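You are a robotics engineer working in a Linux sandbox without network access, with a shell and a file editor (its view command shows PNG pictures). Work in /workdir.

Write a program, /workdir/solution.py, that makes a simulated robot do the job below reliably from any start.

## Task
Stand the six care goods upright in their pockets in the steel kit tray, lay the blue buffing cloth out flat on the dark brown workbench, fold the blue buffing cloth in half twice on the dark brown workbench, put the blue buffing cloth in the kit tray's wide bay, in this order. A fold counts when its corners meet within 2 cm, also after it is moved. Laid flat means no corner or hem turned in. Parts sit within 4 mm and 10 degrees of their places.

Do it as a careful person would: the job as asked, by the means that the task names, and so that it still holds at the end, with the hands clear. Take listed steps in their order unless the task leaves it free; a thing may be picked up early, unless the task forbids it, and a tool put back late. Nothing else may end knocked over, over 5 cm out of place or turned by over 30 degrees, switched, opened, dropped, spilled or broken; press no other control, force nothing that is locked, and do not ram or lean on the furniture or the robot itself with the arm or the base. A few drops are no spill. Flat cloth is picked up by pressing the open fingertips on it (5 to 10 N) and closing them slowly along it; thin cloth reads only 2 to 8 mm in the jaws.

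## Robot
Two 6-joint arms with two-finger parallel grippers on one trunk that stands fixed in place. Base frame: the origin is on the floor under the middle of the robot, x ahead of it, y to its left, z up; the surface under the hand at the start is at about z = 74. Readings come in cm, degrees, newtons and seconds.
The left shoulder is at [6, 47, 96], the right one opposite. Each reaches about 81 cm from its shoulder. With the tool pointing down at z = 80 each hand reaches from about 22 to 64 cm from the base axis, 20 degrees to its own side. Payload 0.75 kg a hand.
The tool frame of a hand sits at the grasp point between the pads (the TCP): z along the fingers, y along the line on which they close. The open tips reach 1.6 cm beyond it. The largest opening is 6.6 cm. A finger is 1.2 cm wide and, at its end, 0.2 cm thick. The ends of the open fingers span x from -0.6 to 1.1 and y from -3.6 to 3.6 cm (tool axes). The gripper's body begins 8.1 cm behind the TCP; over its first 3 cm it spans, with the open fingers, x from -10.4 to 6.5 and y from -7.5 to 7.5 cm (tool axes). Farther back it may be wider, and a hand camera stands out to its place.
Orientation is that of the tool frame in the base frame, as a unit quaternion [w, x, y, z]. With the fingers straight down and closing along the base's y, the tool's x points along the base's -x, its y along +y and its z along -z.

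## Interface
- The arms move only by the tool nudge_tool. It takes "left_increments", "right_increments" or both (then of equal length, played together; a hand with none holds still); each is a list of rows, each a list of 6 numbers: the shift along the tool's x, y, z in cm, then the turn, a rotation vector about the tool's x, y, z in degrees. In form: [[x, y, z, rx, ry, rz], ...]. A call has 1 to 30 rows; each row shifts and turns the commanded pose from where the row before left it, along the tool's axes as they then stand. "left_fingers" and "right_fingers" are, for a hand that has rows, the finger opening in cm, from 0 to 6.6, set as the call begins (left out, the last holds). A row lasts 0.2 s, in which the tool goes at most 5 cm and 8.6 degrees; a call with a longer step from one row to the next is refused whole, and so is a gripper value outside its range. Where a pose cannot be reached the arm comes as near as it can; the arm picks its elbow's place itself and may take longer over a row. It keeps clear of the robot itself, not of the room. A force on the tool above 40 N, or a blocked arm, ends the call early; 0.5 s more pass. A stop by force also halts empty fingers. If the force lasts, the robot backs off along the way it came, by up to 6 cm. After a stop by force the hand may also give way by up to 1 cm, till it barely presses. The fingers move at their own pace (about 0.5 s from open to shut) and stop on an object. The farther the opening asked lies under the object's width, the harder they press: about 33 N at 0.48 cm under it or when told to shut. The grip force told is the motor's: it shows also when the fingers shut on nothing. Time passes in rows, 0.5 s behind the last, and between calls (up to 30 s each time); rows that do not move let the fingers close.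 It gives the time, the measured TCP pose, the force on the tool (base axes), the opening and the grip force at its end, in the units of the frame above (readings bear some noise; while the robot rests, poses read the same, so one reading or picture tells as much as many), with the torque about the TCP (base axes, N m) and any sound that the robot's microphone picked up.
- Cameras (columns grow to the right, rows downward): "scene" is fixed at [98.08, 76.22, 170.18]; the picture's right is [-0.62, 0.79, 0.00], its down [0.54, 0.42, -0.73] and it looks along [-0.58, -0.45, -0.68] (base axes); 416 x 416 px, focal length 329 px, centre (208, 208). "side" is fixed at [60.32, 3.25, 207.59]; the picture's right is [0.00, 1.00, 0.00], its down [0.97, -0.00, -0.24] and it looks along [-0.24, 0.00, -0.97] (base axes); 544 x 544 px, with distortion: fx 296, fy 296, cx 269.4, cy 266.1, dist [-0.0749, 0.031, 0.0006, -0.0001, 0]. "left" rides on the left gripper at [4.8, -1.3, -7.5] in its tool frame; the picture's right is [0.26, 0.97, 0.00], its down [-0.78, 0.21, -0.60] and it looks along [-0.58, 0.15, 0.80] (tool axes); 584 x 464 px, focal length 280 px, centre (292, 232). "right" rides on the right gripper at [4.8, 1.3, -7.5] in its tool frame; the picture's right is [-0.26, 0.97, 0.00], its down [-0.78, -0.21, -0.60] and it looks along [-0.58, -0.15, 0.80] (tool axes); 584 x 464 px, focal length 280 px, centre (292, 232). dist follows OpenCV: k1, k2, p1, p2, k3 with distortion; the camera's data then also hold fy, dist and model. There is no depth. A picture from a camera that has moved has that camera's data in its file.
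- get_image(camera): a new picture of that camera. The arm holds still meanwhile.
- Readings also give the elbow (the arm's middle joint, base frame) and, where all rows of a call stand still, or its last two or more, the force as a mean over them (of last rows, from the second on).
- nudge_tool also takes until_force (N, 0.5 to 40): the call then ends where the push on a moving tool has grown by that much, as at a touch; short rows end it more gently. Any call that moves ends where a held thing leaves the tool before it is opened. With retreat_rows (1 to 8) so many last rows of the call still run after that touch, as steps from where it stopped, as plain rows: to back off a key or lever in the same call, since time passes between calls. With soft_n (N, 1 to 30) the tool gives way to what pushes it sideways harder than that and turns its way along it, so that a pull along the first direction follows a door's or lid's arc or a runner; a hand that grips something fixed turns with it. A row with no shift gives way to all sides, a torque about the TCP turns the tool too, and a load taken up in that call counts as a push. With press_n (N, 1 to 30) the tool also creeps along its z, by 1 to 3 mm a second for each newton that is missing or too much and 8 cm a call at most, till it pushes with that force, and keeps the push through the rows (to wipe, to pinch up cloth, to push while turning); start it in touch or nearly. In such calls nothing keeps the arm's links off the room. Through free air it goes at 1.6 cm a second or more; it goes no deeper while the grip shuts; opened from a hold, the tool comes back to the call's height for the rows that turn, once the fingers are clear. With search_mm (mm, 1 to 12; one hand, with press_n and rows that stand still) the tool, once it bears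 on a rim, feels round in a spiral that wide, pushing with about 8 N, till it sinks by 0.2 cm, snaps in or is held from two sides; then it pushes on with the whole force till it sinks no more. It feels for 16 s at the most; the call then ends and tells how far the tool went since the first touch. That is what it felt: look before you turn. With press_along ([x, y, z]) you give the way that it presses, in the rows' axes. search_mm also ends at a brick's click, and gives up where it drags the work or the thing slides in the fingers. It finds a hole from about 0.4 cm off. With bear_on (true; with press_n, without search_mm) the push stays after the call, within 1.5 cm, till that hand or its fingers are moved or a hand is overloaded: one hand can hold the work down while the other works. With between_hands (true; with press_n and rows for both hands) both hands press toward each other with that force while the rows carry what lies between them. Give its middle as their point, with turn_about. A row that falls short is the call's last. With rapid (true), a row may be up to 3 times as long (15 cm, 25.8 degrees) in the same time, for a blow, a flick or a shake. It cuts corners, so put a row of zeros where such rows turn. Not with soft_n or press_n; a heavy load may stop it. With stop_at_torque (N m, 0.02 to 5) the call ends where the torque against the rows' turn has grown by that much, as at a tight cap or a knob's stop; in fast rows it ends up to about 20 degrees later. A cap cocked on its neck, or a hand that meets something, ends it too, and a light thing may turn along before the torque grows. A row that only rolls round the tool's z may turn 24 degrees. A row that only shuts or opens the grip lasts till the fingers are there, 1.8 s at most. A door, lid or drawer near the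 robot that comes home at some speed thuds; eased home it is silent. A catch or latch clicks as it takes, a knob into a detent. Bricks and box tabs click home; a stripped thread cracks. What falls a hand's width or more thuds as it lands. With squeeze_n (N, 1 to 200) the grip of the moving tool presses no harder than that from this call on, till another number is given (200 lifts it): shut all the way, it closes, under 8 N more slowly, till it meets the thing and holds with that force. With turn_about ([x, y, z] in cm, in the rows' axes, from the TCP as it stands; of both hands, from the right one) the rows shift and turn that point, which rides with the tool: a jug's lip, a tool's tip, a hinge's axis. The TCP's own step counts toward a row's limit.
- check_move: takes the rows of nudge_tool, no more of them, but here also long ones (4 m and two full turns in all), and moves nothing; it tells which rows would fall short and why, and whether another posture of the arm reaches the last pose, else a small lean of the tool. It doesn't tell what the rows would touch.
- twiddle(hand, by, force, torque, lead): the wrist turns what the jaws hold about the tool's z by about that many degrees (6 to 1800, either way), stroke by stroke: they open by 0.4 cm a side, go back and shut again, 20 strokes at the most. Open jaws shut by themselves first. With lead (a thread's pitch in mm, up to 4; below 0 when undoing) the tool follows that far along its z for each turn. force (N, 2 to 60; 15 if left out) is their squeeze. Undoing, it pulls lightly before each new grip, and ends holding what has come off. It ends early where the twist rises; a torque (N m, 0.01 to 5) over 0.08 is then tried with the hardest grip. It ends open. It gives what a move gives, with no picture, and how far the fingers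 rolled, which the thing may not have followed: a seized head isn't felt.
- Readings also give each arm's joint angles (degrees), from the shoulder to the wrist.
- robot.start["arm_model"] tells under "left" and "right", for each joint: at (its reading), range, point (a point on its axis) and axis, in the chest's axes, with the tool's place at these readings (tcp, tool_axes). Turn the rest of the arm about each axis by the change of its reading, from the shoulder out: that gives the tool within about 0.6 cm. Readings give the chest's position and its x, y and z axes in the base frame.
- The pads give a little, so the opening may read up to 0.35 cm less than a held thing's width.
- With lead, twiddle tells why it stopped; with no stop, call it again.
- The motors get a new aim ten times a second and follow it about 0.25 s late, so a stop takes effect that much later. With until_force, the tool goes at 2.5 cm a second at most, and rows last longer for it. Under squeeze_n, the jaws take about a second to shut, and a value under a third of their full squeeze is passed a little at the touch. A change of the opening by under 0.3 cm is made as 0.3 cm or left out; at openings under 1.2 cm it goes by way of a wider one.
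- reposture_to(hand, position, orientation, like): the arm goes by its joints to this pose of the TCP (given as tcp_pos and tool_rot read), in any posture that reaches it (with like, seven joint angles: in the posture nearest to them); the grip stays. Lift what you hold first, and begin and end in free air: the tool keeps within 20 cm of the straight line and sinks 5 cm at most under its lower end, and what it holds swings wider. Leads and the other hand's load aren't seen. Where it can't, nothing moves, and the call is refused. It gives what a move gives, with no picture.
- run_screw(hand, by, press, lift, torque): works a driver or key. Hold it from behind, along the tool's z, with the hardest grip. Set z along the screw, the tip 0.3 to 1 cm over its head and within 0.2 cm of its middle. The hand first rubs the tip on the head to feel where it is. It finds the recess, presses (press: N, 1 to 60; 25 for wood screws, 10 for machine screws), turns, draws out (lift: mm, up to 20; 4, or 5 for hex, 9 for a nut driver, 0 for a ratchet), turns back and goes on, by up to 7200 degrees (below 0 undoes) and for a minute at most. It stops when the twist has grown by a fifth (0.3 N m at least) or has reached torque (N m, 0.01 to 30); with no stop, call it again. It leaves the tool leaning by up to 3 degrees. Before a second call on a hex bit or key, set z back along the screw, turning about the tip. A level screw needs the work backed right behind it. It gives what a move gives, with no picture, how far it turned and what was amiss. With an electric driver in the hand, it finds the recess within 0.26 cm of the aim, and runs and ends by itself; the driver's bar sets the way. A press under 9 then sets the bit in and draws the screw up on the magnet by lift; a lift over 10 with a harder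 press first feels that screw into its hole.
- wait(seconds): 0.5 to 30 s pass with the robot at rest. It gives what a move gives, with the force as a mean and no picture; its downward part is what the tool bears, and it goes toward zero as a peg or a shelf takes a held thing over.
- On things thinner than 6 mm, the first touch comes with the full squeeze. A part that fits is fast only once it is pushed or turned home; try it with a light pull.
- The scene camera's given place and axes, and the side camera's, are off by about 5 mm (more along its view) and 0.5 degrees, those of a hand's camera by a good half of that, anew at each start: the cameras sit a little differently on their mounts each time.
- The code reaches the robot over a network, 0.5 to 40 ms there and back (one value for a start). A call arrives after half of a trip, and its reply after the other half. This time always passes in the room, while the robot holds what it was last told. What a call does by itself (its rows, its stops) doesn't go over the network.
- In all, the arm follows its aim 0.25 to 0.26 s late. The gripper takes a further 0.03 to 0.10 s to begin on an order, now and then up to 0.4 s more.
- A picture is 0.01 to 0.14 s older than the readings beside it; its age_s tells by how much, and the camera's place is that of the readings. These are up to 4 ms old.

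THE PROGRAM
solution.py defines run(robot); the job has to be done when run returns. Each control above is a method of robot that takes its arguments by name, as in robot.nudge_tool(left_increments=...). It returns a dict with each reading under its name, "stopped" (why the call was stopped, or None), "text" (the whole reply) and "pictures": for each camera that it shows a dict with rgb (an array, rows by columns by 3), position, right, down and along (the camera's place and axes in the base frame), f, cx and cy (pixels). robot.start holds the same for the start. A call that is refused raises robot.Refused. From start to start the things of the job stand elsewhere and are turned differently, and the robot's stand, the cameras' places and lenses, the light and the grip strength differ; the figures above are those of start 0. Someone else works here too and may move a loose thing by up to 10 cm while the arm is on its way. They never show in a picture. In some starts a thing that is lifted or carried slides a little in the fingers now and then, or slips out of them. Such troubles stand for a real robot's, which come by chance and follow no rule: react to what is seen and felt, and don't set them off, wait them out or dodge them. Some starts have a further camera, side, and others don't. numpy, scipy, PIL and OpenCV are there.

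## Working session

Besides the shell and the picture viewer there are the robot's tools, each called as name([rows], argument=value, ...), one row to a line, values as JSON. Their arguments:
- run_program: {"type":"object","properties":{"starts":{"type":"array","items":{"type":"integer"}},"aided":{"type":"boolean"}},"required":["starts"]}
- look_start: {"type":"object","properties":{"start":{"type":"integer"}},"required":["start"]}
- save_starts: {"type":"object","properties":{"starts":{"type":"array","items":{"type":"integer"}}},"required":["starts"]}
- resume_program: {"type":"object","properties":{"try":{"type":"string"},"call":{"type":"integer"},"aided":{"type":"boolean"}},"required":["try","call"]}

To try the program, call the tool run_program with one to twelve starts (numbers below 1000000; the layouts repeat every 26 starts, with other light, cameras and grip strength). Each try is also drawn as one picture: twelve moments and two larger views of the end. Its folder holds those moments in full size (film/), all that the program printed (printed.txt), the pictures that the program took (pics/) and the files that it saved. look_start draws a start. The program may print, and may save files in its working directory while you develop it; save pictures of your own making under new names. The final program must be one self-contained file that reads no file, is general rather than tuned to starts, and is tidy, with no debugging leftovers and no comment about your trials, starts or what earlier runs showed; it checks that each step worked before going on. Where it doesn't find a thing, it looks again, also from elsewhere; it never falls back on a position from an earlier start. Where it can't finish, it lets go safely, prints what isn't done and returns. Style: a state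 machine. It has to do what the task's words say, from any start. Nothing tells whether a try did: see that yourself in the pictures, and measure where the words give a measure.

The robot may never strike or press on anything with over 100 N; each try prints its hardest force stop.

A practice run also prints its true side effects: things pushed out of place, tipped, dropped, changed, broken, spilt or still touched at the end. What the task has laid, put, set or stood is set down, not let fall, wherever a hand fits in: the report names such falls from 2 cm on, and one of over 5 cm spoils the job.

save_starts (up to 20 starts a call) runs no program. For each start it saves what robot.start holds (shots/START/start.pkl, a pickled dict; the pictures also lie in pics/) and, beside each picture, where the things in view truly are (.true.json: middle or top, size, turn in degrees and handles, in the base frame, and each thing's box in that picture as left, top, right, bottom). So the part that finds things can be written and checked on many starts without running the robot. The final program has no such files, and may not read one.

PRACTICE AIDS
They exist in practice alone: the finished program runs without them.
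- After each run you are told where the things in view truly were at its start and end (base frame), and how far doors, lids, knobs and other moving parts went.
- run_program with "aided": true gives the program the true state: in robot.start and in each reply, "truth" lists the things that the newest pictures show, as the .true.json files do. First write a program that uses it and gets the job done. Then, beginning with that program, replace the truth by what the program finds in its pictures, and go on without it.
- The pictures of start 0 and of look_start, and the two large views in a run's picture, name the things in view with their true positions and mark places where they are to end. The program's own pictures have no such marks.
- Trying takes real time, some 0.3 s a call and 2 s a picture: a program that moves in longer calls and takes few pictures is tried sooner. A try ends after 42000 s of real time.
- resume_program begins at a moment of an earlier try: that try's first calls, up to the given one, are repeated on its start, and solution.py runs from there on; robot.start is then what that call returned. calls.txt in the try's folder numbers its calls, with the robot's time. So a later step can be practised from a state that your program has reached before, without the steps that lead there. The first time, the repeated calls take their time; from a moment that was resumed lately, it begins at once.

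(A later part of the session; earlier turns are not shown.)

```bash
cd /workdir && cat src/a_base.py src/b_cam.py
```

```text
import collections
import copy
import functools
import itertools

import cv2
import numpy as np
from scipy import ndimage, optimize, spatial
from scipy.spatial.transform import Rotation

UP = np.array([0.0, 0.0, 1.0])
BENCH = 74.0
TIP = 1.6
OPEN = 6.6


# ---------------------------------------------------------------- geometry

def vec(*values):
    return np.array(values, float)


def unit(v):
    v = np.asarray(v, float)
    return v / max(np.linalg.norm(v), 1e-9)


def norm(v):
    return float(np.linalg.norm(v))


def wrap(angle, period=360.0):
    return (angle + period / 2) % period - period / 2


def heading(v):
    return float(np.degrees(np.arctan2(v[1], v[0])))


def direction(angle):
    return vec(np.cos(np.radians(angle)), np.sin(np.radians(angle)), 0.0)


def turn(rotvec):
    """Rotation matrix of a rotation vector in degrees."""
    return cv2.Rodrigues(np.radians(np.asarray(rotvec, float)).reshape(3, 1))[0]


def turn_of(matrix):
    """Rotation vector in degrees of a rotation matrix."""
    return Rotation.from_matrix(matrix).as_rotvec(degrees=True)


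def about_z(angle):
    return turn([0.0, 0.0, angle])


def from_quaternion(q):
    return Rotation.from_quat([q[1], q[2], q[3], q[0]]).as_matrix()


def to_quaternion(matrix):
    x, y, z, w = Rotation.from_matrix(matrix).as_quat()
    return [float(w), float(x), float(y), float(z)]


def pointing_down(yaw, lean=0.0, lean_to=None):
    """Tool axes with the camera facing `yaw`, the fingers leaning by `lean` toward heading `lean_to`."""
    toward = direction(yaw if lean_to is None else lean_to)
    return turn(lean * np.cross(toward, UP)) @ about_z(yaw) @ np.diag([-1.0, 1.0, -1.0])


class Pose:
    """A rigid frame: position p and axes R (columns)."""

    def __init__(self, p, R):
        self.p = np.array(p, float)
        self.R = np.array(R, float)

    def __matmul__(self, other):
        return Pose(self.p + self.R @ other.p, self.R @ other.R)

    def inverse(self):
        return Pose(-self.R.T @ self.p, self.R.T)

    def apply(self, points):
        return np.asarray(points, float) @ self.R.T + self.p

    def local(self, points):
        return (np.asarray(points, float) - self.p) @ self.R

    def shifted(self, shift):
        return Pose(self.p + shift, self.R)

    def moved(self, twist):
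        """Shifted by twist[:3] and turned about its origin by twist[3:], in the base's axes."""
        return Pose(self.p + twist[:3], turn(twist[3:]) @ self.R)

    def twist_to(self, other):
        return np.concatenate([other.p - self.p, turn_of(other.R @ self.R.T)])

    def toward(self, other, share):
        return self.moved(share * self.twist_to(other))


class Kinematics:
    """One arm's six joints, from the model that the robot gives."""

    def __init__(self, model, chest):
        used = [i for i, axis in enumerate(model["axis"]) if norm(axis) > 0.5]
        self.used = used
        self.at = np.array(model["at"])[used]
        self.limits = np.array(model["range"])[used]
        self.points = chest.apply(np.array(model["point"])[used])
        self.axes = np.array([unit(chest.R @ model["axis"][i]) for i in used])
        tool_axes = Rotation.from_matrix(np.array(model["tool_axes"]).T).as_matrix()
        self.tool = chest @ Pose(model["tcp"], tool_axes)
        self.shoulder = self.points[1]
        wrist = self.points[4] + self.axes[4] * ((self.points[5] - self.points[4]) @ self.axes[4])
        self.wrist = self.tool.local(wrist)
        self.upper, self.fore = self.points[2] - self.shoulder, wrist - self.points[2]

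    def chain(self, q):
        """The tool's pose and each joint's point and axis at joint angles q."""
        R, p = np.eye(3), np.zeros(3)
        points, axes = np.empty((6, 3)), np.empty((6, 3))
        for i in range(6):
            points[i], axes[i] = R @ self.points[i] + p, R @ self.axes[i]
            step = turn(axes[i] * (q[i] - self.at[i]))
            R, p = step @ R, step @ (p - points[i]) + points[i]
        return Pose(p, R) @ self.tool, points, axes

    def forward(self, q):
        return self.chain(q)[0]

    def jacobian(self, q):
        """The tool's pose, and its shift (cm) and turn (degrees) for a degree of each joint."""
        tool, points, axes = self.chain(q)
        return tool, np.vstack([np.radians(np.cross(axes, tool.p - points)).T, axes.T])

    def inverse(self, pose, seed):
        """Joint angles near `seed` that reach `pose`, or None."""
        q = np.array(seed, float)
        for _ in range(40):
            tool, jacobian = self.jacobian(q)
            miss = tool.twist_to(pose)
            if np.abs(miss).max() < 0.002:
                return q
            step = np.linalg.solve(jacobian.T @ jacobian + 1e-5 * np.eye(6), jacobian.T @ miss)
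            q += step * min(1.0, 25.0 / np.abs(step).max())
        return None

    def solve(self, pose, seed):
        """Joint angles for `pose` with the elbow up and the wrist bent down, the roll nearest to the seed's."""
        reach = pose.apply(self.wrist) - self.shoulder
        upper, fore = norm(self.upper), norm(self.fore)
        if not 12 < norm(reach) < upper + fore - 0.05:
            return None
        climb = lambda v: np.degrees(np.arctan2(v[2], v[:2] @ unit(self.fore[:2])))
        rise = np.degrees(np.arctan2(reach[2], norm(reach[:2])))
        at_shoulder = np.degrees(np.arccos((upper ** 2 + reach @ reach - fore ** 2) / (2 * upper * norm(reach))))
        bend = np.degrees(np.arccos((reach @ reach - upper ** 2 - fore ** 2) / (2 * upper * fore)))
        q = self.at + vec(wrap(heading(reach) - heading(self.fore)) * np.sign(self.axes[0][2]),
                          climb(self.upper) - rise - at_shoulder,
                          bend - climb(self.upper) + climb(self.fore), 0, 0, 0)
        q[3] = 0.0
        _, _, axes = self.chain(q)
        forward = axes[3] * np.sign(axes[3] @ reach)
        under = np.cross(axes[2], forward)
        fingers = pose.R[:, 2]
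        q[3] = np.degrees(np.arctan2(fingers @ np.cross(axes[3], under), fingers @ under))
        q[4] = np.degrees(np.arccos(np.clip(fingers @ forward, -1, 1)))
        tool, _, axes = self.chain(q)
        q[5] = seed[5] + wrap(q[5] + turn_of(pose.R @ tool.R.T) @ axes[5] - seed[5])
        return self.inverse(pose, q)


# ---------------------------------------------------------------- pictures

# Ranges of log(red / green), log(blue / green) and log brightness, each relative to the bench.
COLOURS = {"bench": ((-0.09, 0.09), (-0.09, 0.08), (-0.7, 0.55)),
           "red": ((0.55, 9), (-0.4, 0.3), (-9, 9)),
           "yellow": ((0.0, 0.45), (-9, -0.6), (-9, 9)),
           "green": ((-9, -0.27), (-0.8, -0.12), (-9, 9)),
           "pink": ((0.18, 0.55), (0.06, 0.4), (-9, 9)),
           "orange": ((0.31, 0.62), (-0.7, -0.22), (-9, 9)),
           "wood": ((0.08, 0.34), (-0.62, -0.22), (-9, 9)),
           "cream": ((-0.11, 0.1), (-0.32, -0.07), (0.3, 9)),
           "white": ((-0.18, 0.1), (-0.07, 0.16), (0.15, 9)),
           "blue": ((-9, -0.15), (0.14, 9), (-9, 9))}


class View:
    """A picture with its camera's pose (x right, y down, z along) and lens."""

    def __init__(self, picture):
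        self.rgb = np.ascontiguousarray(picture["rgb"][:, :, :3], np.uint8)
        axes = np.column_stack([picture["right"], picture["down"], picture["along"]])
        self.pose = Pose(picture["position"], Rotation.from_matrix(axes).as_matrix())
        self.focal = vec(picture["f"], picture.get("fy", picture["f"]))
        self.centre = vec(picture["cx"], picture["cy"]) - 0.5
        self.dist = np.array(picture["dist"], float) if "dist" in picture else None
        self.size = vec(self.rgb.shape[1], self.rgb.shape[0])
        self.hidden = np.zeros(self.rgb.shape[:2], np.uint8)
        self.smooth = cv2.GaussianBlur(self.rgb.astype(np.float32), (0, 0), 0.7) + 8
        self.shade = np.log(self.smooth.mean(2))
        red, green, blue = cv2.split(np.log(self.smooth))
        self.tint = np.dstack([red - green, blue - green, self.shade])
        clipped = 0.3 * np.clip((self.smooth - 245) / 12, 0, 1) * (self.smooth.min(2, keepdims=True) < 220)
        self.tint_bounds = [self.tint - np.dstack([clipped[..., 1], clipped[..., 1], 0 * self.shade]),
                            self.tint + np.dstack([clipped[..., 0], clipped[..., 2], 0 * self.shade])]
        self.bench_tint = vec(0.06, -0.02, 4.15)
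        self.likenesses = {}
        self.blockers = []

    def likeness(self, colour):
        """How much each pixel looks like a colour, from 0 to 1."""
        if colour not in self.likenesses:
            low, high = (np.array(COLOURS[colour]).T + self.bench_tint).astype(np.float32)
            least, most = self.tint_bounds
            inside = np.minimum(most - low, high - least) / np.float32((0.08, 0.08, 0.3))
            self.likenesses[colour] = np.clip(inside.min(2) + 0.5, 0, 1)
        return self.likenesses[colour]

    def measure_bench(self):
        """The bench's tint in this picture, or None if little of it shows."""
        pixels = self.project(Chart((30, -25), (58, 25), 1.0).points(BENCH))
        tints = sample(self.tint, pixels)[self.shows(pixels)]
        tints = tints[(np.abs(tints - vec(0.06, -0.02, 4.15)) < (0.17, 0.17, 0.7)).all(1)]
        return np.median(tints, axis=0) if len(tints) > 200 else None

    def pixels(self, local):
        """Pixels of points given in the camera's frame."""
        flat = local[..., :2] / np.maximum(local[..., 2:], 0.2)
        if self.dist is not None:
            k1, k2, p1, p2, k3 = self.dist
            flat = np.clip(flat, -1.5, 1.5)
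            x, y = flat[..., 0], flat[..., 1]
            r2 = x * x + y * y
            gain = 1 + r2 * (k1 + r2 * (k2 + r2 * k3))
            flat = np.stack([x * gain + 2 * p1 * x * y + p2 * (r2 + 2 * x * x),
                             y * gain + 2 * p2 * x * y + p1 * (r2 + 2 * y * y)], -1)
        return np.clip(flat * self.focal + self.centre, -2e4, 2e4)

    def project(self, points):
        return self.pixels(self.pose.local(points))

    def rays(self, pixels):
        flat = (np.asarray(pixels, float).reshape(-1, 2) - self.centre) / self.focal
        if self.dist is not None:
            flat = cv2.undistortPoints(flat[:, None], np.eye(3), self.dist)[:, 0]
        return np.column_stack([flat, np.ones(len(flat))]) @ self.pose.R.T

    def on_level(self, pixels, z):
        """Where the pixels' rays meet the level plane at height z."""
        rays = self.rays(pixels)
        return self.pose.p + rays * ((z - self.pose.p[2]) / np.minimum(rays[:, 2], -1e-3))[:, None]

    def frames(self, pixels, margin=2):
        return ((pixels >= margin) & (pixels <= self.size - 1 - margin)).all(-1)

    def shows(self, pixels, margin=2):
        """Which pixels lie in the picture and behind nothing that is known to be in the way."""
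        index = np.clip(np.round(pixels), 0, self.size - 1).astype(int)
        return self.frames(pixels, margin) & (self.hidden[index[..., 1], index[..., 0]] == 0)

    def outline(self, points, grow=0):
        """Mask of the convex hull of the points."""
        mask = np.zeros(self.rgb.shape[:2], np.uint8)
        local = self.pose.local(points)
        if (local[:, 2] > 0.2).any():
            hull = cv2.convexHull(np.round(self.pixels(local)).astype(np.int32))
            cv2.fillConvexPoly(mask, hull, 1)
            if grow:
                cv2.polylines(mask, [hull], True, 1, 2 * grow)
        return mask

    def hide(self, points, grow=3):
        """Note a convex body that stands in the way."""
        self.hidden = self.hidden | self.outline(points, grow)
        self.blockers = self.blockers + [spatial.ConvexHull(points).equations]

    def covered(self, points):
        """Which points lie behind one of the bodies that are known to be in the way."""
        covered = np.zeros(len(points), bool)
        for faces in self.blockers:
            outside = faces[:, :3] @ self.pose.p + faces[:, 3]
            rate = (points - self.pose.p) @ faces[:, :3].T + 1e-9
            enters = np.where(rate < 0, -outside / rate, 0).max(1)
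            covered |= enters < np.where(rate > 0, -outside / rate, 1).min(1).clip(None, 1)
        return covered

    def normals(self, points, tangents, outward):
        """Pixels of edge points, and the edges' unit normals in the picture on the side of `outward`."""
        pixels = self.project(points)
        along = self.project(points + 0.05 * tangents) - pixels
        normals = np.column_stack([-along[:, 1], along[:, 0]])
        side = ((self.project(points + 0.05 * outward) - pixels) * normals).sum(1)
        return pixels, normals * (np.sign(side) / (np.linalg.norm(normals, axis=1) + 1e-9))[:, None]


class Chart:
    """A level raster in some frame: columns along its x, rows along its y."""

    def __init__(self, low, high, cell, frame=None):
        self.low, self.cell = np.array(low, float), cell
        self.frame = frame or Pose(np.zeros(3), np.eye(3))
        self.xy = np.stack(np.meshgrid(np.arange(low[0], high[0], cell), np.arange(low[1], high[1], cell)), -1)
        self.shape = self.xy.shape[:2]

    def points(self, z):
        return self.frame.apply(np.dstack([self.xy, np.full(self.shape, z)]))

    def cells(self, points):
        return (np.asarray(points, float)[..., :2] - self.low) / self.cell

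    def places(self, cells):
        return self.low + np.asarray(cells, float) * self.cell

    def polygon(self, points):
        mask = np.zeros(self.shape, np.uint8)
        return cv2.fillPoly(mask, [np.round(self.cells(points) * 16).astype(np.int32)], 1, shift=4)


def sample(image, pixels):
    """Values of an image at an array of pixels, interpolated."""
    pixels = np.asarray(pixels, np.float32)
    grid = pixels.reshape(-1, pixels.shape[-2], 2)
    values = cv2.remap(image, grid, None, cv2.INTER_LINEAR, borderMode=cv2.BORDER_CONSTANT)
    return values.reshape(pixels.shape[:-1] + image.shape[2:])


def profiles(image, pixels, normals, reach):
    """Values across edges at half-pixel steps, averaged a little along them."""
    steps = np.arange(-reach, reach + 0.01, 0.5)
    across = pixels[:, None] + steps[None, :, None] * normals[:, None]
    along = normals[:, None, ::-1] * vec(1, -1)
    return steps, sum(sample(image, across + k * along) for k in (-1, 0, 1)) / 3


def peaks(steps, strength, least, ample, weights=None):
    """For each row, the offset of its clearest peak near the middle, and whether it has one."""
    inner = strength[:, 1:-1]
    is_peak = (inner >= strength[:, :-2]) & (inner > strength[:, 2:]) & (inner > least)
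    score = np.where(is_peak, np.minimum(inner, ample) * np.exp(-0.5 * (steps[1:-1] / steps[-1]) ** 2), 0)
    around = np.clip(score.argmax(1)[:, None] + 1 + np.arange(-3, 4), 0, len(steps) - 1)
    share = np.take_along_axis(np.maximum(strength if weights is None else weights, 0), around, 1) ** 2
    return (share * steps[around]).sum(1) / (share.sum(1) + 1e-12), score.max(1) > 0


def robust_fit(misses, start, sureness, rounds=4):
    """Minimise misses(x), scaled to unit noise, under a prior of zero mean and information `sureness`.

    Returns x, the misses at x and the information that they carry."""
    x = np.array(start, float)
    for _ in range(rounds):
        miss = misses(x)
        slope = np.column_stack([(misses(x + step) - miss) / 0.01 for step in 0.01 * np.eye(len(x))])
        weighted = slope.T / (1 + miss ** 2)
        information = weighted @ slope
        x -= np.linalg.solve(information + sureness, weighted @ miss + sureness @ x)
    return x, misses(x), information


def spread(*deviations):
    """Information matrix of independent errors."""
    return np.diag(1.0 / np.array(deviations, float) ** 2)
```

```bash
cd /workdir && cat src/c_arm.py
```

```text
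# ---------------------------------------------------------------- arms

class Trouble(Exception):
    """A step did not go as planned; the job looks again and decides anew."""


class Slip(Trouble):
    """A call ended early: what was held left the hand, or the hand met something."""


def box_points(xs, ys, zs):
    return np.array([(x, y, z) for x in xs for y in ys for z in zs], float)


def finger_points(side, opening):
    """Corners of one finger in the tool frame."""
    sections = ((TIP, -0.25, 0.95, 0.0, 0.2), (-3.1, -1.85, 1.9, 0.3, 2.2), (-5.9, -2.8, 2.7, 0.3, 2.4))
    return np.vstack([box_points((x0, x1), (side * (opening / 2 + y0), side * (opening / 2 + y1)), (z,))
                      for z, x0, x1, y0, y1 in sections])


GRIPPER = np.vstack([finger_points(-1, OPEN), finger_points(1, OPEN),
                     box_points((-10.4, 6.5), (-7.5, 7.5), (-8.1, -11.1))])


def finger_edges(opening):
    """Points on the fingertips' outline as the hand's camera sees it: points, tangents, outward directions."""
    rows = []
    for side in (-1, 1):
        y = opening / 2 + 0.013
        for start, along, length, outward in (
                (vec(0.855, side * y, TIP), vec(-1, 0, 0), 1.015, vec(0, -side, 0)),
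                (vec(-0.16, side * y, TIP), vec(-0.341, side * 0.089, -1), 4.5, vec(0, -side, 0)),
                (vec(0.855, side * (y + 0.153), TIP), vec(0.202, side * 0.427, -1), 3.5, vec(1, 0, 0))):
            rows += [(start + along * length * share, unit(along), outward) for share in np.linspace(0.15, 0.85, 14)]
    return [np.array(column) for column in zip(*rows)]


class Arm:
    """One arm: where it is read, where it truly is, and what to command to bring it somewhere.

    `errors` are the calibrated faults of the chain from the base to the camera: six joint offsets,
    the last link's shift and turn, and the base's shift and tilt."""

    ERROR_SPREAD = vec(1.2, 0.8, 0.5, 3, 3, 3, 0.3, 0.3, 0.4, 0.35, 0.35, 0.35, 0.9, 0.9, 0.4, 0.7, 0.7)
    JOINT_MARGIN = vec(5, 0.7, 5, 5, 5, 5)
    JOINT_PLAY = vec(0.08, 0.08, 0.08, 0.2, 0.25, 0.3)

    def __init__(self, side, start):
        self.side = side
        self.sign = 1 if side == "left" else -1
        chest = Pose(start["chest position"], Rotation.from_matrix(np.array(start["chest axes"]).T).as_matrix())
        self.model = Kinematics(start["arm_model"][side], chest)
        self.shoulder = self.model.shoulder
        self.note(start)
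        self.given_mount = self.read.inverse() @ View(start["pictures"][side]).pose
        self.mount = self.given_mount
        self.errors = np.zeros(len(self.ERROR_SPREAD))
        self.command, self.aim, self.goal = self.read, self.q.copy(), self.q.copy()
        self.drift = np.zeros(6)
        self.give = np.column_stack([(0, 0.16, 0.19, 0.5, 0.5, 0), (0.24, 0.55, 0.45, 0.17, 0.15, 0.23)])
        self.give_doubt = [np.diag(vec(sag, 0.15) ** 2) for sag in (0.01, 0.04, 0.04, 0.3, 0.3, 0.01)]

    def note(self, reply):
        self.read = Pose(reply[self.side + "_tcp_pos"], from_quaternion(reply[self.side + "_tool_rot"]))
        joints = np.array(reply[self.side + "_joint angles"])[self.model.used]
        finer = self.model.inverse(self.read, joints)
        self.q = finer if finer is not None and np.abs(finer - joints).max() < 0.5 else joints
        self.force = np.array(reply[self.side + "_wrist_force"], float)
        self.opening = reply[self.side + "_opening"]
        self.grip = reply[self.side + "_gripper_force"]

    # true poses

    def base_fault(self, errors):
        tilt = turn([errors[15], errors[16], 0.0])
        return Pose(errors[12:15] + self.shoulder - tilt @ self.shoulder, tilt)

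    def camera_at(self, q, errors=None):
        """The camera's true pose at joint readings q, and its twist for a unit of each error."""
        errors = self.errors if errors is None else errors
        tool, points, axes = self.model.chain(q + errors[:6])
        camera = tool @ self.given_mount.moved(errors[6:12])
        spin = lambda axes, about: np.vstack([np.radians(np.cross(axes, camera.p - about)).T, axes.T])
        slide = lambda axes: np.vstack([axes.T, np.zeros((3, 3))])
        slope = np.hstack([spin(axes, points), slide(tool.R.T), spin(tool.R.T, camera.p),
                           slide(np.eye(3)), spin(np.eye(3)[:2], self.shoulder)])
        return self.base_fault(errors) @ camera, slope

    def last_link(self):
        return self.given_mount.moved(self.errors[6:12]) @ self.mount.inverse()

    def tool_at(self, q):
        return self.base_fault(self.errors) @ self.model.forward(q + self.errors[:6]) @ self.last_link()

    @property
    def tool(self):
        return self.tool_at(self.q)

    def joints_for(self, pose, seed=None):
        """Joint readings at which the tool truly stands at `pose`, or None if that is out of easy reach."""
        plain = self.base_fault(self.errors).inverse() @ pose @ self.last_link().inverse()
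        q = self.model.solve(plain, (self.goal if seed is None else seed) + self.errors[:6])
        if q is None:
            return None
        q = q - self.errors[:6]
        low, high = self.model.limits.T + np.outer((1, -1), self.JOINT_MARGIN)
        easy = (q > low).all() and (q < high).all() and q[2] > 18 and q[4] > 8 and abs(q[3]) < 110
        return q if easy else None

    def viewpoints(self, point, distances, clear=85.0):
        """Joints at which the camera looks at a point from behind the fingers, the nearest and steepest first."""
        outward = heading(point - self.shoulder)
        for distance, yaw, lean in itertools.product(distances, (0, -50, 50, -100, 100), (0, 12, 24, -15)):
            R = pointing_down(outward + yaw, lean)
            tool = Pose(point - R @ self.mount.apply(distance * unit((0, -0.28, 1))), R)
            q = self.joints_for(tool, np.zeros(6))
            if q is not None and tool.apply(GRIPPER)[:, 2].min() > clear and tool.p[0] > 22:
                yield q

    # sag and friction

    def loads(self, q):
        """Rough gravity torque on each joint."""
        tool, points, axes = self.model.chain(q)
        masses = ((0.8, (points[1] + points[2]) / 2, 1), (0.6, (points[2] + points[4]) / 2, 2),
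                  (0.9, points[4] + (tool.p - points[4]) * 0.42 - tool.R[:, 0], 5))
        torque = np.zeros(6)
        for mass, centre, last in masses:
            lever = np.cross(centre - points[:last + 1], UP)
            torque[:last + 1] -= 0.0981 * mass * (lever * axes[:last + 1]).sum(1)
        return torque

    def aim_for(self, q, drift):
        """Joint command that brings the joints to q, when they last moved the way of `drift` (-1 to 1)."""
        return q - self.give[:, 0] * self.loads(q) + self.give[:, 1] * drift

    def learn_give(self, moved):
        """Refine sag and friction from where the joints came to rest in free air."""
        loads = self.loads(self.q)
        for i in np.flatnonzero(moved & (np.abs(self.drift) > 0.95)):
            feature = vec(loads[i], -self.drift[i])
            doubt = self.give_doubt[i]
            gain = doubt @ feature / (feature @ doubt @ feature + 0.25 ** 2)
            self.give[i] += gain * np.clip(self.q[i] - self.aim[i] - self.give[i] @ feature, -0.8, 0.8)
            self.give_doubt[i] = doubt - np.outer(gain, feature @ doubt)

    def row_to(self, aim):
        """The row that takes the command to the joint aim."""
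        pose = self.model.forward(aim)
        step = self.command.inverse() @ pose
        self.command, self.aim = pose, aim
        return [float(v) for v in (*step.p, *turn_of(step.R))]

    def rows_along(self, joints):
        rows = []
        for q in joints:
            self.drift = np.clip(self.drift + (q - self.goal) / 0.15, -1, 1)
            self.goal = q
            rows.append(self.row_to(self.aim_for(q, self.drift)))
        return rows

    def line(self, poses, step, count=None, seed=None):
        """Joints along straight lines from the present goal through the poses, or None."""
        q = self.goal if seed is None else seed
        here, joints = self.tool_at(q), []
        for pose in poses:
            pieces = count or self.pieces(here, pose, step)
            for share in np.arange(1, pieces + 1) / pieces:
                q, before = self.joints_for(here.toward(pose, share), q), q
                if q is None or np.abs(q - before).max() > 40:
                    return None
                joints.append(q)
            here = pose
        return joints

    @staticmethod
    def pieces(here, there, step):
        twist = here.twist_to(there)
        return max(1, int(np.ceil(max(norm(twist[:3]) / step, norm(twist[3:]) / min(7.0, 3.5 * step)))))

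    def sweep(self, q, seed=None):
        """Joints along a straight line in joint space, in steps that a row allows."""
        start = self.goal if seed is None else seed
        probes = [self.model.forward(start + (q - start) * share) for share in np.linspace(0, 1, 7)]
        count = 6 * max(norm(a.twist_to(b)[:3]) / 3.8 for a, b in zip(probes, probes[1:]))
        count = int(np.ceil(max(count, 6 * max(norm(a.twist_to(b)[3:]) / 7 for a, b in zip(probes, probes[1:])), 1)))
        return [start + (q - start) * share for share in np.arange(1, count + 1) / count]


class Body:
    """The robot: moves of one or both arms, grips and pictures."""

    def __init__(self, robot):
        self.robot = robot
        self.left, self.right = Arm("left", robot.start), Arm("right", robot.start)
        self.arms = (self.left, self.right)
        self.fixed_cameras = [name for name in ("side", "scene") if name in robot.start["pictures"]]
        self.bench_tints = {}

    def other(self, arm):
        return self.right if arm is self.left else self.left

    def note(self, reply):
        for arm in self.arms:
            arm.note(reply)

    def synchronise(self, arm, lift=0.0):
        """Make the command a known pose again, close to where the arm stands."""
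        for rise in (lift, lift + 1.5, lift + 4.0):
            q = arm.model.inverse(arm.read.shifted(rise * UP), arm.q)
            if q is None:
                continue
            aim = arm.aim_for(q, np.zeros(6))
            pose = arm.model.forward(aim)
            like = np.insert(aim, 2, 0.0).tolist()
            try:
                self.note(self.robot.reposture_to(hand=arm.side, position=pose.p.tolist(),
                                                  orientation=to_quaternion(pose.R), like=like))
            except self.robot.Refused:
                continue
            arm.command, arm.aim, arm.goal, arm.drift = pose, aim, q, np.zeros(6)
            return
        arm.goal, arm.drift = arm.q.copy(), np.zeros(6)
        arm.aim = arm.aim_for(arm.q, arm.drift)
        arm.command = arm.model.forward(arm.aim)

    def send(self, rows, fingers=None, **options):
        """Play rows, given for each arm, together; raises Slip if a call ends early."""
        length = max(len(own) for own in rows.values())
        for first in range(0, length, 30):
            call = dict(options)
            for arm, own in rows.items():
                call[arm.side + "_increments"] = (own + [[0.0] * 6] * (length - len(own)))[first:first + 30]
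                if fingers is not None:
                    call[arm.side + "_fingers"] = float(fingers)
            try:
                reply = self.robot.nudge_tool(**call)
                self.note(reply)
                stopped = reply["stopped"]
            except self.robot.Refused as refusal:
                stopped = str(refusal)
            if stopped:
                for arm in rows:
                    self.synchronise(arm, 0.5)
                raise Slip(stopped)

    def follow(self, joints, fingers=None, free=True):
        """Take each arm along its list of joint readings."""
        before = {arm: arm.q for arm in joints}
        self.send({arm: arm.rows_along(path) for arm, path in joints.items()}, fingers)
        if free:
            for arm in joints:
                arm.learn_give(np.abs(arm.q - before[arm]) > 1.5)

    def move(self, arm, poses, step=3.0, fingers=None, free=True):
        """Take the tool along straight lines through the poses."""
        joints = arm.line(poses, step)
        if joints is None:
            raise Trouble("the %s hand cannot go there" % arm.side)
        self.follow({arm: joints}, fingers, free)

    def move_both(self, poses, step=3.0, fingers=None, free=True):
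        """Take several tools along straight lines through their poses, in step with each other."""
        joints = {arm: [arm.goal] for arm in poses}
        for stage in zip(*poses.values()):
            count = max(arm.pieces(arm.tool_at(joints[arm][-1]), pose, step) for arm, pose in zip(poses, stage))
            for arm, pose in zip(poses, stage):
                part = arm.line([pose], step, count, joints[arm][-1])
                if part is None:
                    raise Trouble("the %s hand cannot go there" % arm.side)
                joints[arm] += part
        self.follow({arm: path[1:] for arm, path in joints.items()}, fingers, free)

    def travel(self, arm, q, clear=87.0, fingers=None):
        """Swing the arm by its joints to q, raising it on the way so that the gripper stays above `clear`."""
        lowest = lambda joints: arm.tool_at(joints).apply(GRIPPER)[:, 2].min()
        clear = min(clear, lowest(arm.goal) - 0.3, lowest(q) - 0.3)
        for raised in (0, 6, 12, 18, 26, 36):
            middle = (arm.goal + q) / 2 - vec(0, raised, 0, 0, 0, 0)
            path = arm.sweep(middle) + arm.sweep(q, middle) if raised else arm.sweep(q)
            if min(lowest(joints) for joints in path) >= clear:
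                break
        self.follow({arm: path}, fingers)

    def park(self, arm):
        """Take the hand up and out to its own side."""
        pose = Pose(vec(24, 66 * arm.sign, 106), pointing_down(45 * arm.sign))
        if norm(arm.tool.p - pose.p) > 5:
            self.rise(arm)
            self.travel(arm, arm.joints_for(pose, np.zeros(6)))

    def rise(self, arm, clear=85.0):
        """Lift the hand straight up until the whole gripper is above `clear`."""
        tool = arm.tool_at(arm.goal)
        lacking = clear - tool.apply(GRIPPER)[:, 2].min()
        if lacking > 0.5:
            joints = arm.line([tool.shifted(lacking * UP)], 2.5) or arm.sweep(arm.goal - vec(0, lacking * 1.2, 0, 0, 0, 0))
            self.follow({arm: joints}, free=False)

    def settle(self, arms, tolerance, tries=4):
        """Work against friction until each tool is within `tolerance` of its goal."""
        for _ in range(tries):
            rows = {}
            for arm in arms:
                miss = arm.goal - arm.q
                if norm(arm.tool.apply([0, 0, 3]) - arm.tool_at(arm.goal).apply([0, 0, 3])) > tolerance:
                    turned = (np.abs(miss) > 0.12) & (miss * arm.drift < 0)
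                    wanted = np.where(turned, np.sign(miss), arm.drift)
                    aim = arm.aim + np.clip(miss, -3, 3) * 0.9 + 0.6 * arm.give[:, 1] * (wanted - arm.drift)
                    arm.drift = wanted
                    rows[arm] = [arm.row_to(aim)]
            if not rows:
                return
            self.send(rows)

    def fingers(self, arms, opening, **options):
        """Open or shut the fingers, with the joints eased first so that the jolt does not move them on."""
        for arm in arms:
            arm.drift = np.zeros(6)
        self.send({arm: [arm.row_to(arm.aim_for(arm.goal, arm.drift))] for arm in arms})
        self.send({arm: [[0.0] * 6] for arm in arms}, opening, **options)

    def wait(self, seconds):
        self.note(self.robot.wait(seconds=seconds))

    def picture(self, camera):
        view = View(self.robot.get_image(camera=camera)["pictures"][camera])
        tints = self.bench_tints.setdefault(camera, [])
        if len(tints) < 12:
            tints += [tint for tint in [view.measure_bench()] if tint is not None]
        if tints:
            view.bench_tint = np.median(tints, axis=0)
        return view

    def look(self, arm):
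        """A picture from a hand's camera at its calibrated pose, with the fingers masked."""
        view = self.picture(arm.side)
        view.q = arm.q.copy()
        view.pose = arm.camera_at(arm.q)[0]
        tool = arm.tool
        for side in (-1, 1):
            view.hide(tool.apply(finger_points(side, arm.opening)), 18 if arm.mount is arm.given_mount else 6)
        return view


def fit_mount(arm, views):
    """The camera's true place on the gripper, from the open fingers' outline in several pictures."""
    view = copy.copy(views[0])
    brightest = np.percentile([v.shade for v in views], 80, axis=0).astype(np.float32)
    points, tangents, outward = finger_edges(OPEN)
    fault = np.zeros(6)
    for reach in (24, 14, 8, 4, 3):
        view.pose = arm.given_mount.moved(fault)
        pixels, normals = view.normals(points, tangents, outward)
        steps, values = profiles(brightest, pixels, normals, reach + 1)
        offsets, found = peaks(steps[1:-1], values[:, 2:] - values[:, :-2], 0.05, 0.4, np.diff(np.exp(values))[:, 1:])
        edges = pixels + offsets[:, None] * normals

        def misses(x):
            seen = view.pixels(arm.given_mount.moved(x).local(points))
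            return ((seen - edges) * normals).sum(1)[found] / (reach / 4)

        fault = robust_fit(misses, fault, spread(0.3, 0.3, 0.4, 0.3, 0.3, 0.3))[0]
    return arm.given_mount.moved(fault)
```

```bash
cd /workdir && cat src/d_tray.py
```

```text
# ---------------------------------------------------------------- the tray

FLOOR, FOAM, RIM = 74.4, 76.4, 76.8
TRAY_HALF = vec(13.4, 12.3)
STRIP, STRIP_EDGE = -9.637, -6.126
# kind of thing, middle in the tray's frame, half sizes (one for a round pocket)
POCKETS = (("brush", vec(STRIP, 9.755), (2.92, 0.92)), ("block", vec(STRIP, 5.53), (2.62, 1.52)),
           ("jar", vec(STRIP, -4.117), (2.52,)), ("bar", vec(STRIP - 1.91, 1.21), (1.22, 1.22)),
           ("bar", vec(STRIP + 1.91, 1.21), (1.22, 1.22)), ("bottle", vec(STRIP, -9.545), (1.72,)))


def level_frame(x, y, yaw):
    return Pose([x, y, 0.0], about_z(yaw))


def tray_edges():
    """Edge points in the tray's frame, the directions in which each drops off, and which belong to the rim."""
    rows = []

    def straight(middle, drop, half, z, step, rim=False):
        rows.extend((np.append(middle + t * drop[::-1], z), np.append(drop, 0), rim)
                    for t in np.linspace(-half, half, int(2 * half / step) + 1))

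    for _, middle, half in POCKETS:
        if len(half) == 1:
            for angle in np.linspace(0, 360, int(18 * half[0]), endpoint=False):
                rows.append((np.append(middle, FOAM) + half[0] * direction(angle), -direction(angle), False))
        else:
            for out in (vec(1, 0), vec(-1, 0), vec(0, 1), vec(0, -1)):
                straight(middle + out * half, -out, 0.8 * np.abs(out[::-1]) @ half, FOAM, 0.3)
    straight(vec(STRIP_EDGE, 0), vec(1, 0), 11.0, FOAM, 0.4)
    for out in (vec(1, 0), vec(-1, 0), vec(0, 1), vec(0, -1)):
        straight(out * TRAY_HALF, out, np.abs(out[::-1]) @ TRAY_HALF - 1.4, RIM, 0.7, True)
    return [np.array(column) for column in zip(*rows)]


EDGE_POINTS, EDGE_DROPS, EDGE_IS_RIM = tray_edges()


def edge_field(view, points):
    """Edge directions (cosine and sine of the doubled angle) of the picture resampled at a raster of points."""
    pixels = view.project(points)
    shown = cv2.erode(view.shows(pixels).astype(np.uint8), np.ones((5, 5), np.uint8))
    shade = sample(view.shade, pixels)
    gx, gy = cv2.Sobel(shade, -1, 1, 0) / 8, cv2.Sobel(shade, -1, 0, 1) / 8
    size = np.hypot(gx, gy) + 1e-6
    weight = np.minimum(size / 0.07, 1) * shown / size ** 2
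    return [cv2.GaussianBlur(weight * part, (0, 0), 1.3) for part in (gx * gx - gy * gy, 2 * gx * gy)]


def match_edges(field, cells, normals):
    """Best score and shift (in cells) of an outline over an edge field."""
    low = np.floor(cells.min(0))
    index = np.round(cells - low).astype(int)
    score = 0
    for plane, values in zip(field, (normals[:, 0] ** 2 - normals[:, 1] ** 2, 2 * normals[:, 0] * normals[:, 1])):
        pattern = np.zeros(index.max(0)[::-1] + 1, np.float32)
        np.add.at(pattern, (index[:, 1], index[:, 0]), values)
        score = score + cv2.matchTemplate(plane, pattern, cv2.TM_CCORR)
    _, best, _, place = cv2.minMaxLoc(score)
    return best / len(cells), place - low


def search_tray(view, low=(8, -45), high=(85, 90), cell=0.3):
    """The tray's likeliest frame within a region, and its score."""
    chart = Chart(low, high, cell)
    field = edge_field(view, chart.points(FOAM + 0.2))
    best = (0.0, None)
    for yaw in np.arange(0, 360, 3):
        spin = about_z(yaw)[:2, :2]
        score, shift = match_edges(field, EDGE_POINTS[:, :2] @ spin.T / cell, EDGE_DROPS[:, :2] @ spin.T)
        if score > best[0]:
            best = (score, level_frame(*chart.places(shift), yaw))
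    return best


def align_view(view, tray):
    """Turn and shift a roughly known camera so that the tray's edges fall near their image."""
    middle = tray.apply([STRIP / 2, 0, FOAM])
    distance = norm(middle - view.pose.p)
    along = (middle - view.pose.p) / distance
    right = unit(np.cross(view.pose.R[:, 1], along))
    facing = Pose(view.pose.p, np.column_stack([right, np.cross(along, right), along]))
    flatten = lambda points: facing.local(points)[:, :2] / facing.local(points)[:, 2:] * distance
    points = tray.apply(EDGE_POINTS)
    flat = flatten(points)
    tangents = flatten(points + 0.05 * np.cross(EDGE_DROPS, UP) @ tray.R.T) - flat
    normals = tangents[:, ::-1] * vec(1, -1) / np.linalg.norm(tangents, axis=1)[:, None]
    margin = 4 + 0.2 * distance
    chart = Chart(flat.min(0) - margin, flat.max(0) + margin, distance / 200, facing)
    field = edge_field(view, chart.points(distance))
    best = (-1.0,)
    for roll in np.arange(-9, 9.1, 1.5):
        for scale in (0.92, 0.96, 1.0, 1.04, 1.08):
            spin = about_z(roll)[:2, :2]
            cells = chart.cells(scale * flat @ spin.T)
            score, shift = match_edges(field, cells, normals @ spin.T)
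            if score > best[0]:
                best = (score, chart.places(cells + shift))
    seen = view.project(facing.apply(np.column_stack([best[1], np.full(len(flat), distance)])))
    shown, start = view.shows(seen), view.pose
    misses = lambda x: (view.pixels(start.moved(x).local(points)) - seen)[shown].ravel() / 20
    view.pose = start.moved(robust_fit(misses, np.zeros(6), spread(2, 2, 2, 5, 5, 5), 6)[0])


def visible_edges(view, tray):
    """The tray's edge points that make clean edges in a view: points, pixels, normals, and where the far side is darker."""
    points, drops = tray.apply(EDGE_POINTS), EDGE_DROPS @ tray.R.T
    pixels, normals = view.normals(points, np.cross(drops, UP), drops)
    wall = ((view.project(points - 2 * UP) - pixels) * normals).sum(1)
    clean = np.where(EDGE_IS_RIM, wall < -2, (wall < 0.5) | (wall > 4)) & view.shows(pixels, 8)
    return points[clean], pixels[clean], normals[clean], (EDGE_IS_RIM | (wall > 0.5))[clean]


def fit_view(view, tray, sureness=spread(3, 3, 3, 8, 8, 8), reaches=(8, 6, 4, 3, 3)):
    """Move the view's camera until the tray's edges fit. Returns the share that fits and the pose's information."""
    start, fault = view.pose, np.zeros(6)
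    for reach in reaches:
        points, pixels, normals, darker = visible_edges(view, tray)
        if len(points) < 10:
            return 0.0, None
        steps, values = profiles(view.shade, pixels, normals, reach + 1)
        rise = values[:, 2:] - values[:, :-2]
        light = np.exp(values)
        offsets, found = peaks(steps[1:-1], np.where(darker[:, None], -rise, np.abs(rise)), 0.045, 0.12,
                               np.abs(light[:, 2:] - light[:, :-2]))
        edges = pixels + offsets[:, None] * normals

        def misses(x):
            return ((view.pixels(start.moved(x).local(points)) - edges) * normals).sum(1)[found] / (reach / 5)

        fault, miss, information = robust_fit(misses, fault, sureness)
        view.pose = start.moved(fault)
    return float((np.abs(miss) < 1.3).sum() / len(points)), information


def edge_information(view, tray):
    """The information that the tray's edges would give about the camera's pose in this view."""
    points, pixels, normals, _ = visible_edges(view, tray)
    if len(points) < 0.6 * len(EDGE_POINTS):
        return None
    misses = lambda x: ((view.pixels(view.pose.moved(x).local(points)) - pixels) * normals).sum(1) / 0.6
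    return robust_fit(misses, np.zeros(6), np.eye(6), 1)[2]


# ---------------------------------------------------------------- the bench

BENCH_CHART = Chart((14, -70), (90, 85), 0.2)


def bench_grain(view):
    """The bench's mottle on the chart as a view shows it, and where the bench is bare."""
    points = BENCH_CHART.points(BENCH)
    pixels = view.project(points)
    steep = view.pose.p[2] - BENCH > 0.55 * np.linalg.norm(points - view.pose.p, axis=2)
    plain = cv2.GaussianBlur(sample(view.likeness("bench"), pixels), (0, 0), 1.5) > 0.6
    bare = cv2.erode((plain & steep & view.shows(pixels)).astype(np.float32), np.ones((5, 5)))
    shade = sample(view.shade, pixels)
    fine, coarse = (cv2.GaussianBlur(shade * bare, (0, 0), width) / (cv2.GaussianBlur(bare, (0, 0), width) + 1e-4)
                    for width in (1.5, 6))
    return np.clip(fine - coarse, -0.08, 0.08) * bare, bare


def fit_to_bench(view, grain):
    """Move the view's camera until the bench's mottle matches the known one. Returns the matches and their information."""
    start, fault, half = view.pose, np.zeros(6), 18
    for reach, noises in ((30, (30, 10, 4)), (8, (3, 1.5)), (4, (1.0,))):
        own, bare = bench_grain(view)
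        cells, shifts = [], []
        for row in range(half + reach, BENCH_CHART.shape[0] - half - reach, half):
            for column in range(half + reach, BENCH_CHART.shape[1] - half - reach, half):
                around = lambda image, size: image[row - size:row + size + 1, column - size:column + size + 1]
                if around(bare, half).mean() < 0.8 or (around(grain, half) != 0).mean() < 0.7:
                    continue
                scores = cv2.matchTemplate(around(grain, half + reach), around(own, half), cv2.TM_CCOEFF_NORMED)
                _, best, _, (x, y) = cv2.minMaxLoc(scores[1:-1, 1:-1])
                if best > 0.55:
                    lines = np.array([scores[y + 1, x:x + 3], scores[y:y + 3, x + 1]])
                    finer = (lines[:, 2] - lines[:, 0]) / (2 * np.maximum(2 * best - lines[:, 0] - lines[:, 2], 1e-4))
                    cells.append((column, row))
                    shifts.append(vec(x, y) + 1 - reach + np.clip(finer, -1, 1))
        if len(cells) < 10:
            return 0, None
        on_bench = lambda cells: np.column_stack([BENCH_CHART.places(cells), np.full(len(cells), BENCH)])
        pixels, points = view.project(on_bench(cells)), on_bench(np.add(cells, shifts))
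        for noise in noises:
            misses = lambda x: (view.pixels(start.moved(x).local(points)) - pixels).ravel() / noise
            fault, miss, information = robust_fit(misses, fault, spread(2, 2, 2, 5, 5, 5))
        view.pose = start.moved(fault)
    return int((np.hypot(*miss.reshape(-1, 2).T) < 1.5).sum()), information


# ---------------------------------------------------------------- calibration

class Calibration:
    """Both arms' errors and the tray's place, fitted to all sightings. Place 0 is the bench's, which stays put."""

    def __init__(self, arms, tray):
        self.arms = arms
        self.sightings = []
        self.places = [np.zeros(3)]
        self.doubt = None
        self.relocate(tray)

    @property
    def tray(self):
        return level_frame(*self.places[-1])

    def relocate(self, tray):
        """The tray stands somewhere new; earlier sightings keep their own place."""
        self.places.append(vec(*tray.p[:2], heading(tray.R[:, 0])))
        self.solve()

    def equation(self, arm, q, place):
        """Predicted camera pose, slope of a sighting's miss in all unknowns, and the scatter from joint play."""
        camera, own = arm.camera_at(q)
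        size = len(arm.errors)
        slope = np.zeros((6, 2 * size + 3 * len(self.places)))
        first = size * self.arms.index(arm)
        slope[:, first:first + size] = -own
        first = 2 * size + 3 * place
        slope[:2, first:first + 2] = np.eye(2)
        slope[:, first + 2] = np.append(np.radians(np.cross(UP, camera.p - np.append(self.places[place][:2], 0))), UP)
        play = own[:, :6] * Arm.JOINT_PLAY
        return camera, slope, play @ play.T + 0.03 ** 2 * np.eye(6)

    def solve(self):
        """Refit everything; returns the worst sighting's squared miss."""
        sureness = spread(*Arm.ERROR_SPREAD, *Arm.ERROR_SPREAD, *[1e-3] * 3, *[5.0] * (3 * len(self.places) - 3))
        worst = 0.0
        for _ in range(4):
            information, worst = sureness.copy(), 0.0
            pull = sureness @ np.concatenate([arm.errors for arm in self.arms] + [np.zeros(3 * len(self.places))])
            for arm, q, place, seen, scatter in self.sightings:
                camera, slope, play = self.equation(arm, q, place)
                miss = camera.twist_to(level_frame(*self.places[place]) @ seen)
                weight = np.linalg.inv(scatter + play)
                information += slope.T @ weight @ slope
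                pull += slope.T @ weight @ miss
                worst = max(worst, miss @ weight @ miss)
            self.doubt = np.linalg.inv(information)
            step = -self.doubt @ pull
            for unknown in [arm.errors for arm in self.arms] + self.places:
                unknown += step[:len(unknown)]
                step = step[len(unknown):]
        return worst

    def add(self, arm, view, information, of_tray=True):
        """Take in a view that was fitted to the tray or the bench; drops it and returns False if it contradicts the rest."""
        place = len(self.places) - 1 if of_tray else 0
        self.sightings.append((arm, view.q, place, level_frame(*self.places[place]).inverse() @ view.pose,
                               np.linalg.inv(information + 1e-3 * np.eye(6))))
        if self.solve() < 40:
            return True
        self.sightings.pop()
        self.solve()
        return False

    def gain(self, arm, q, information):
        """How much a sighting from joint readings q would tell."""
        _, slope, play = self.equation(arm, q, len(self.places) - 1)
        scatter = play + np.linalg.inv(information + 1e-3 * np.eye(6))
        return np.linalg.slogdet(scatter + slope @ self.doubt @ slope.T)[1] - np.linalg.slogdet(scatter)[1]

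    def viewpoints(self, arm, blank, count=90):
        """Safe joint readings from which the hand's camera sees the tray, each with what it would tell."""
        random = np.random.default_rng(len(self.sightings))
        tray, view, found = self.tray, copy.copy(blank), []
        middle = tray.apply([STRIP / 2, 0, FOAM])
        for _ in range(4000):
            place = vec(random.uniform(25, 60), random.uniform(-25, 75), random.uniform(95, 114))
            along = unit(middle - place)
            right = unit(np.cross(random.normal(size=3), along))
            R = np.column_stack([right, np.cross(along, right), along]) @ turn(random.uniform((-20, 0, 0), (20, 25, 0)))
            tool = Pose(place - R @ arm.mount.p, R)
            if not 22 < norm(middle - place) < 80 or R[2, 2] > -0.25 or tool.apply(GRIPPER)[:, 2].min() < 90:
                continue
            q = arm.joints_for(tool, arm.model.at * vec(1, 1, 1, 0, 1, 0))
            if q is None or abs(q[3]) > 70 or abs(q[5]) > 130 or q[4] < 20 or tool.p[0] < 24:
                continue
            view.pose = arm.camera_at(q)[0]
            information = edge_information(view, tray)
            if information is not None:
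                found.append((q, information))
                if len(found) == count:
                    break
        return found
```

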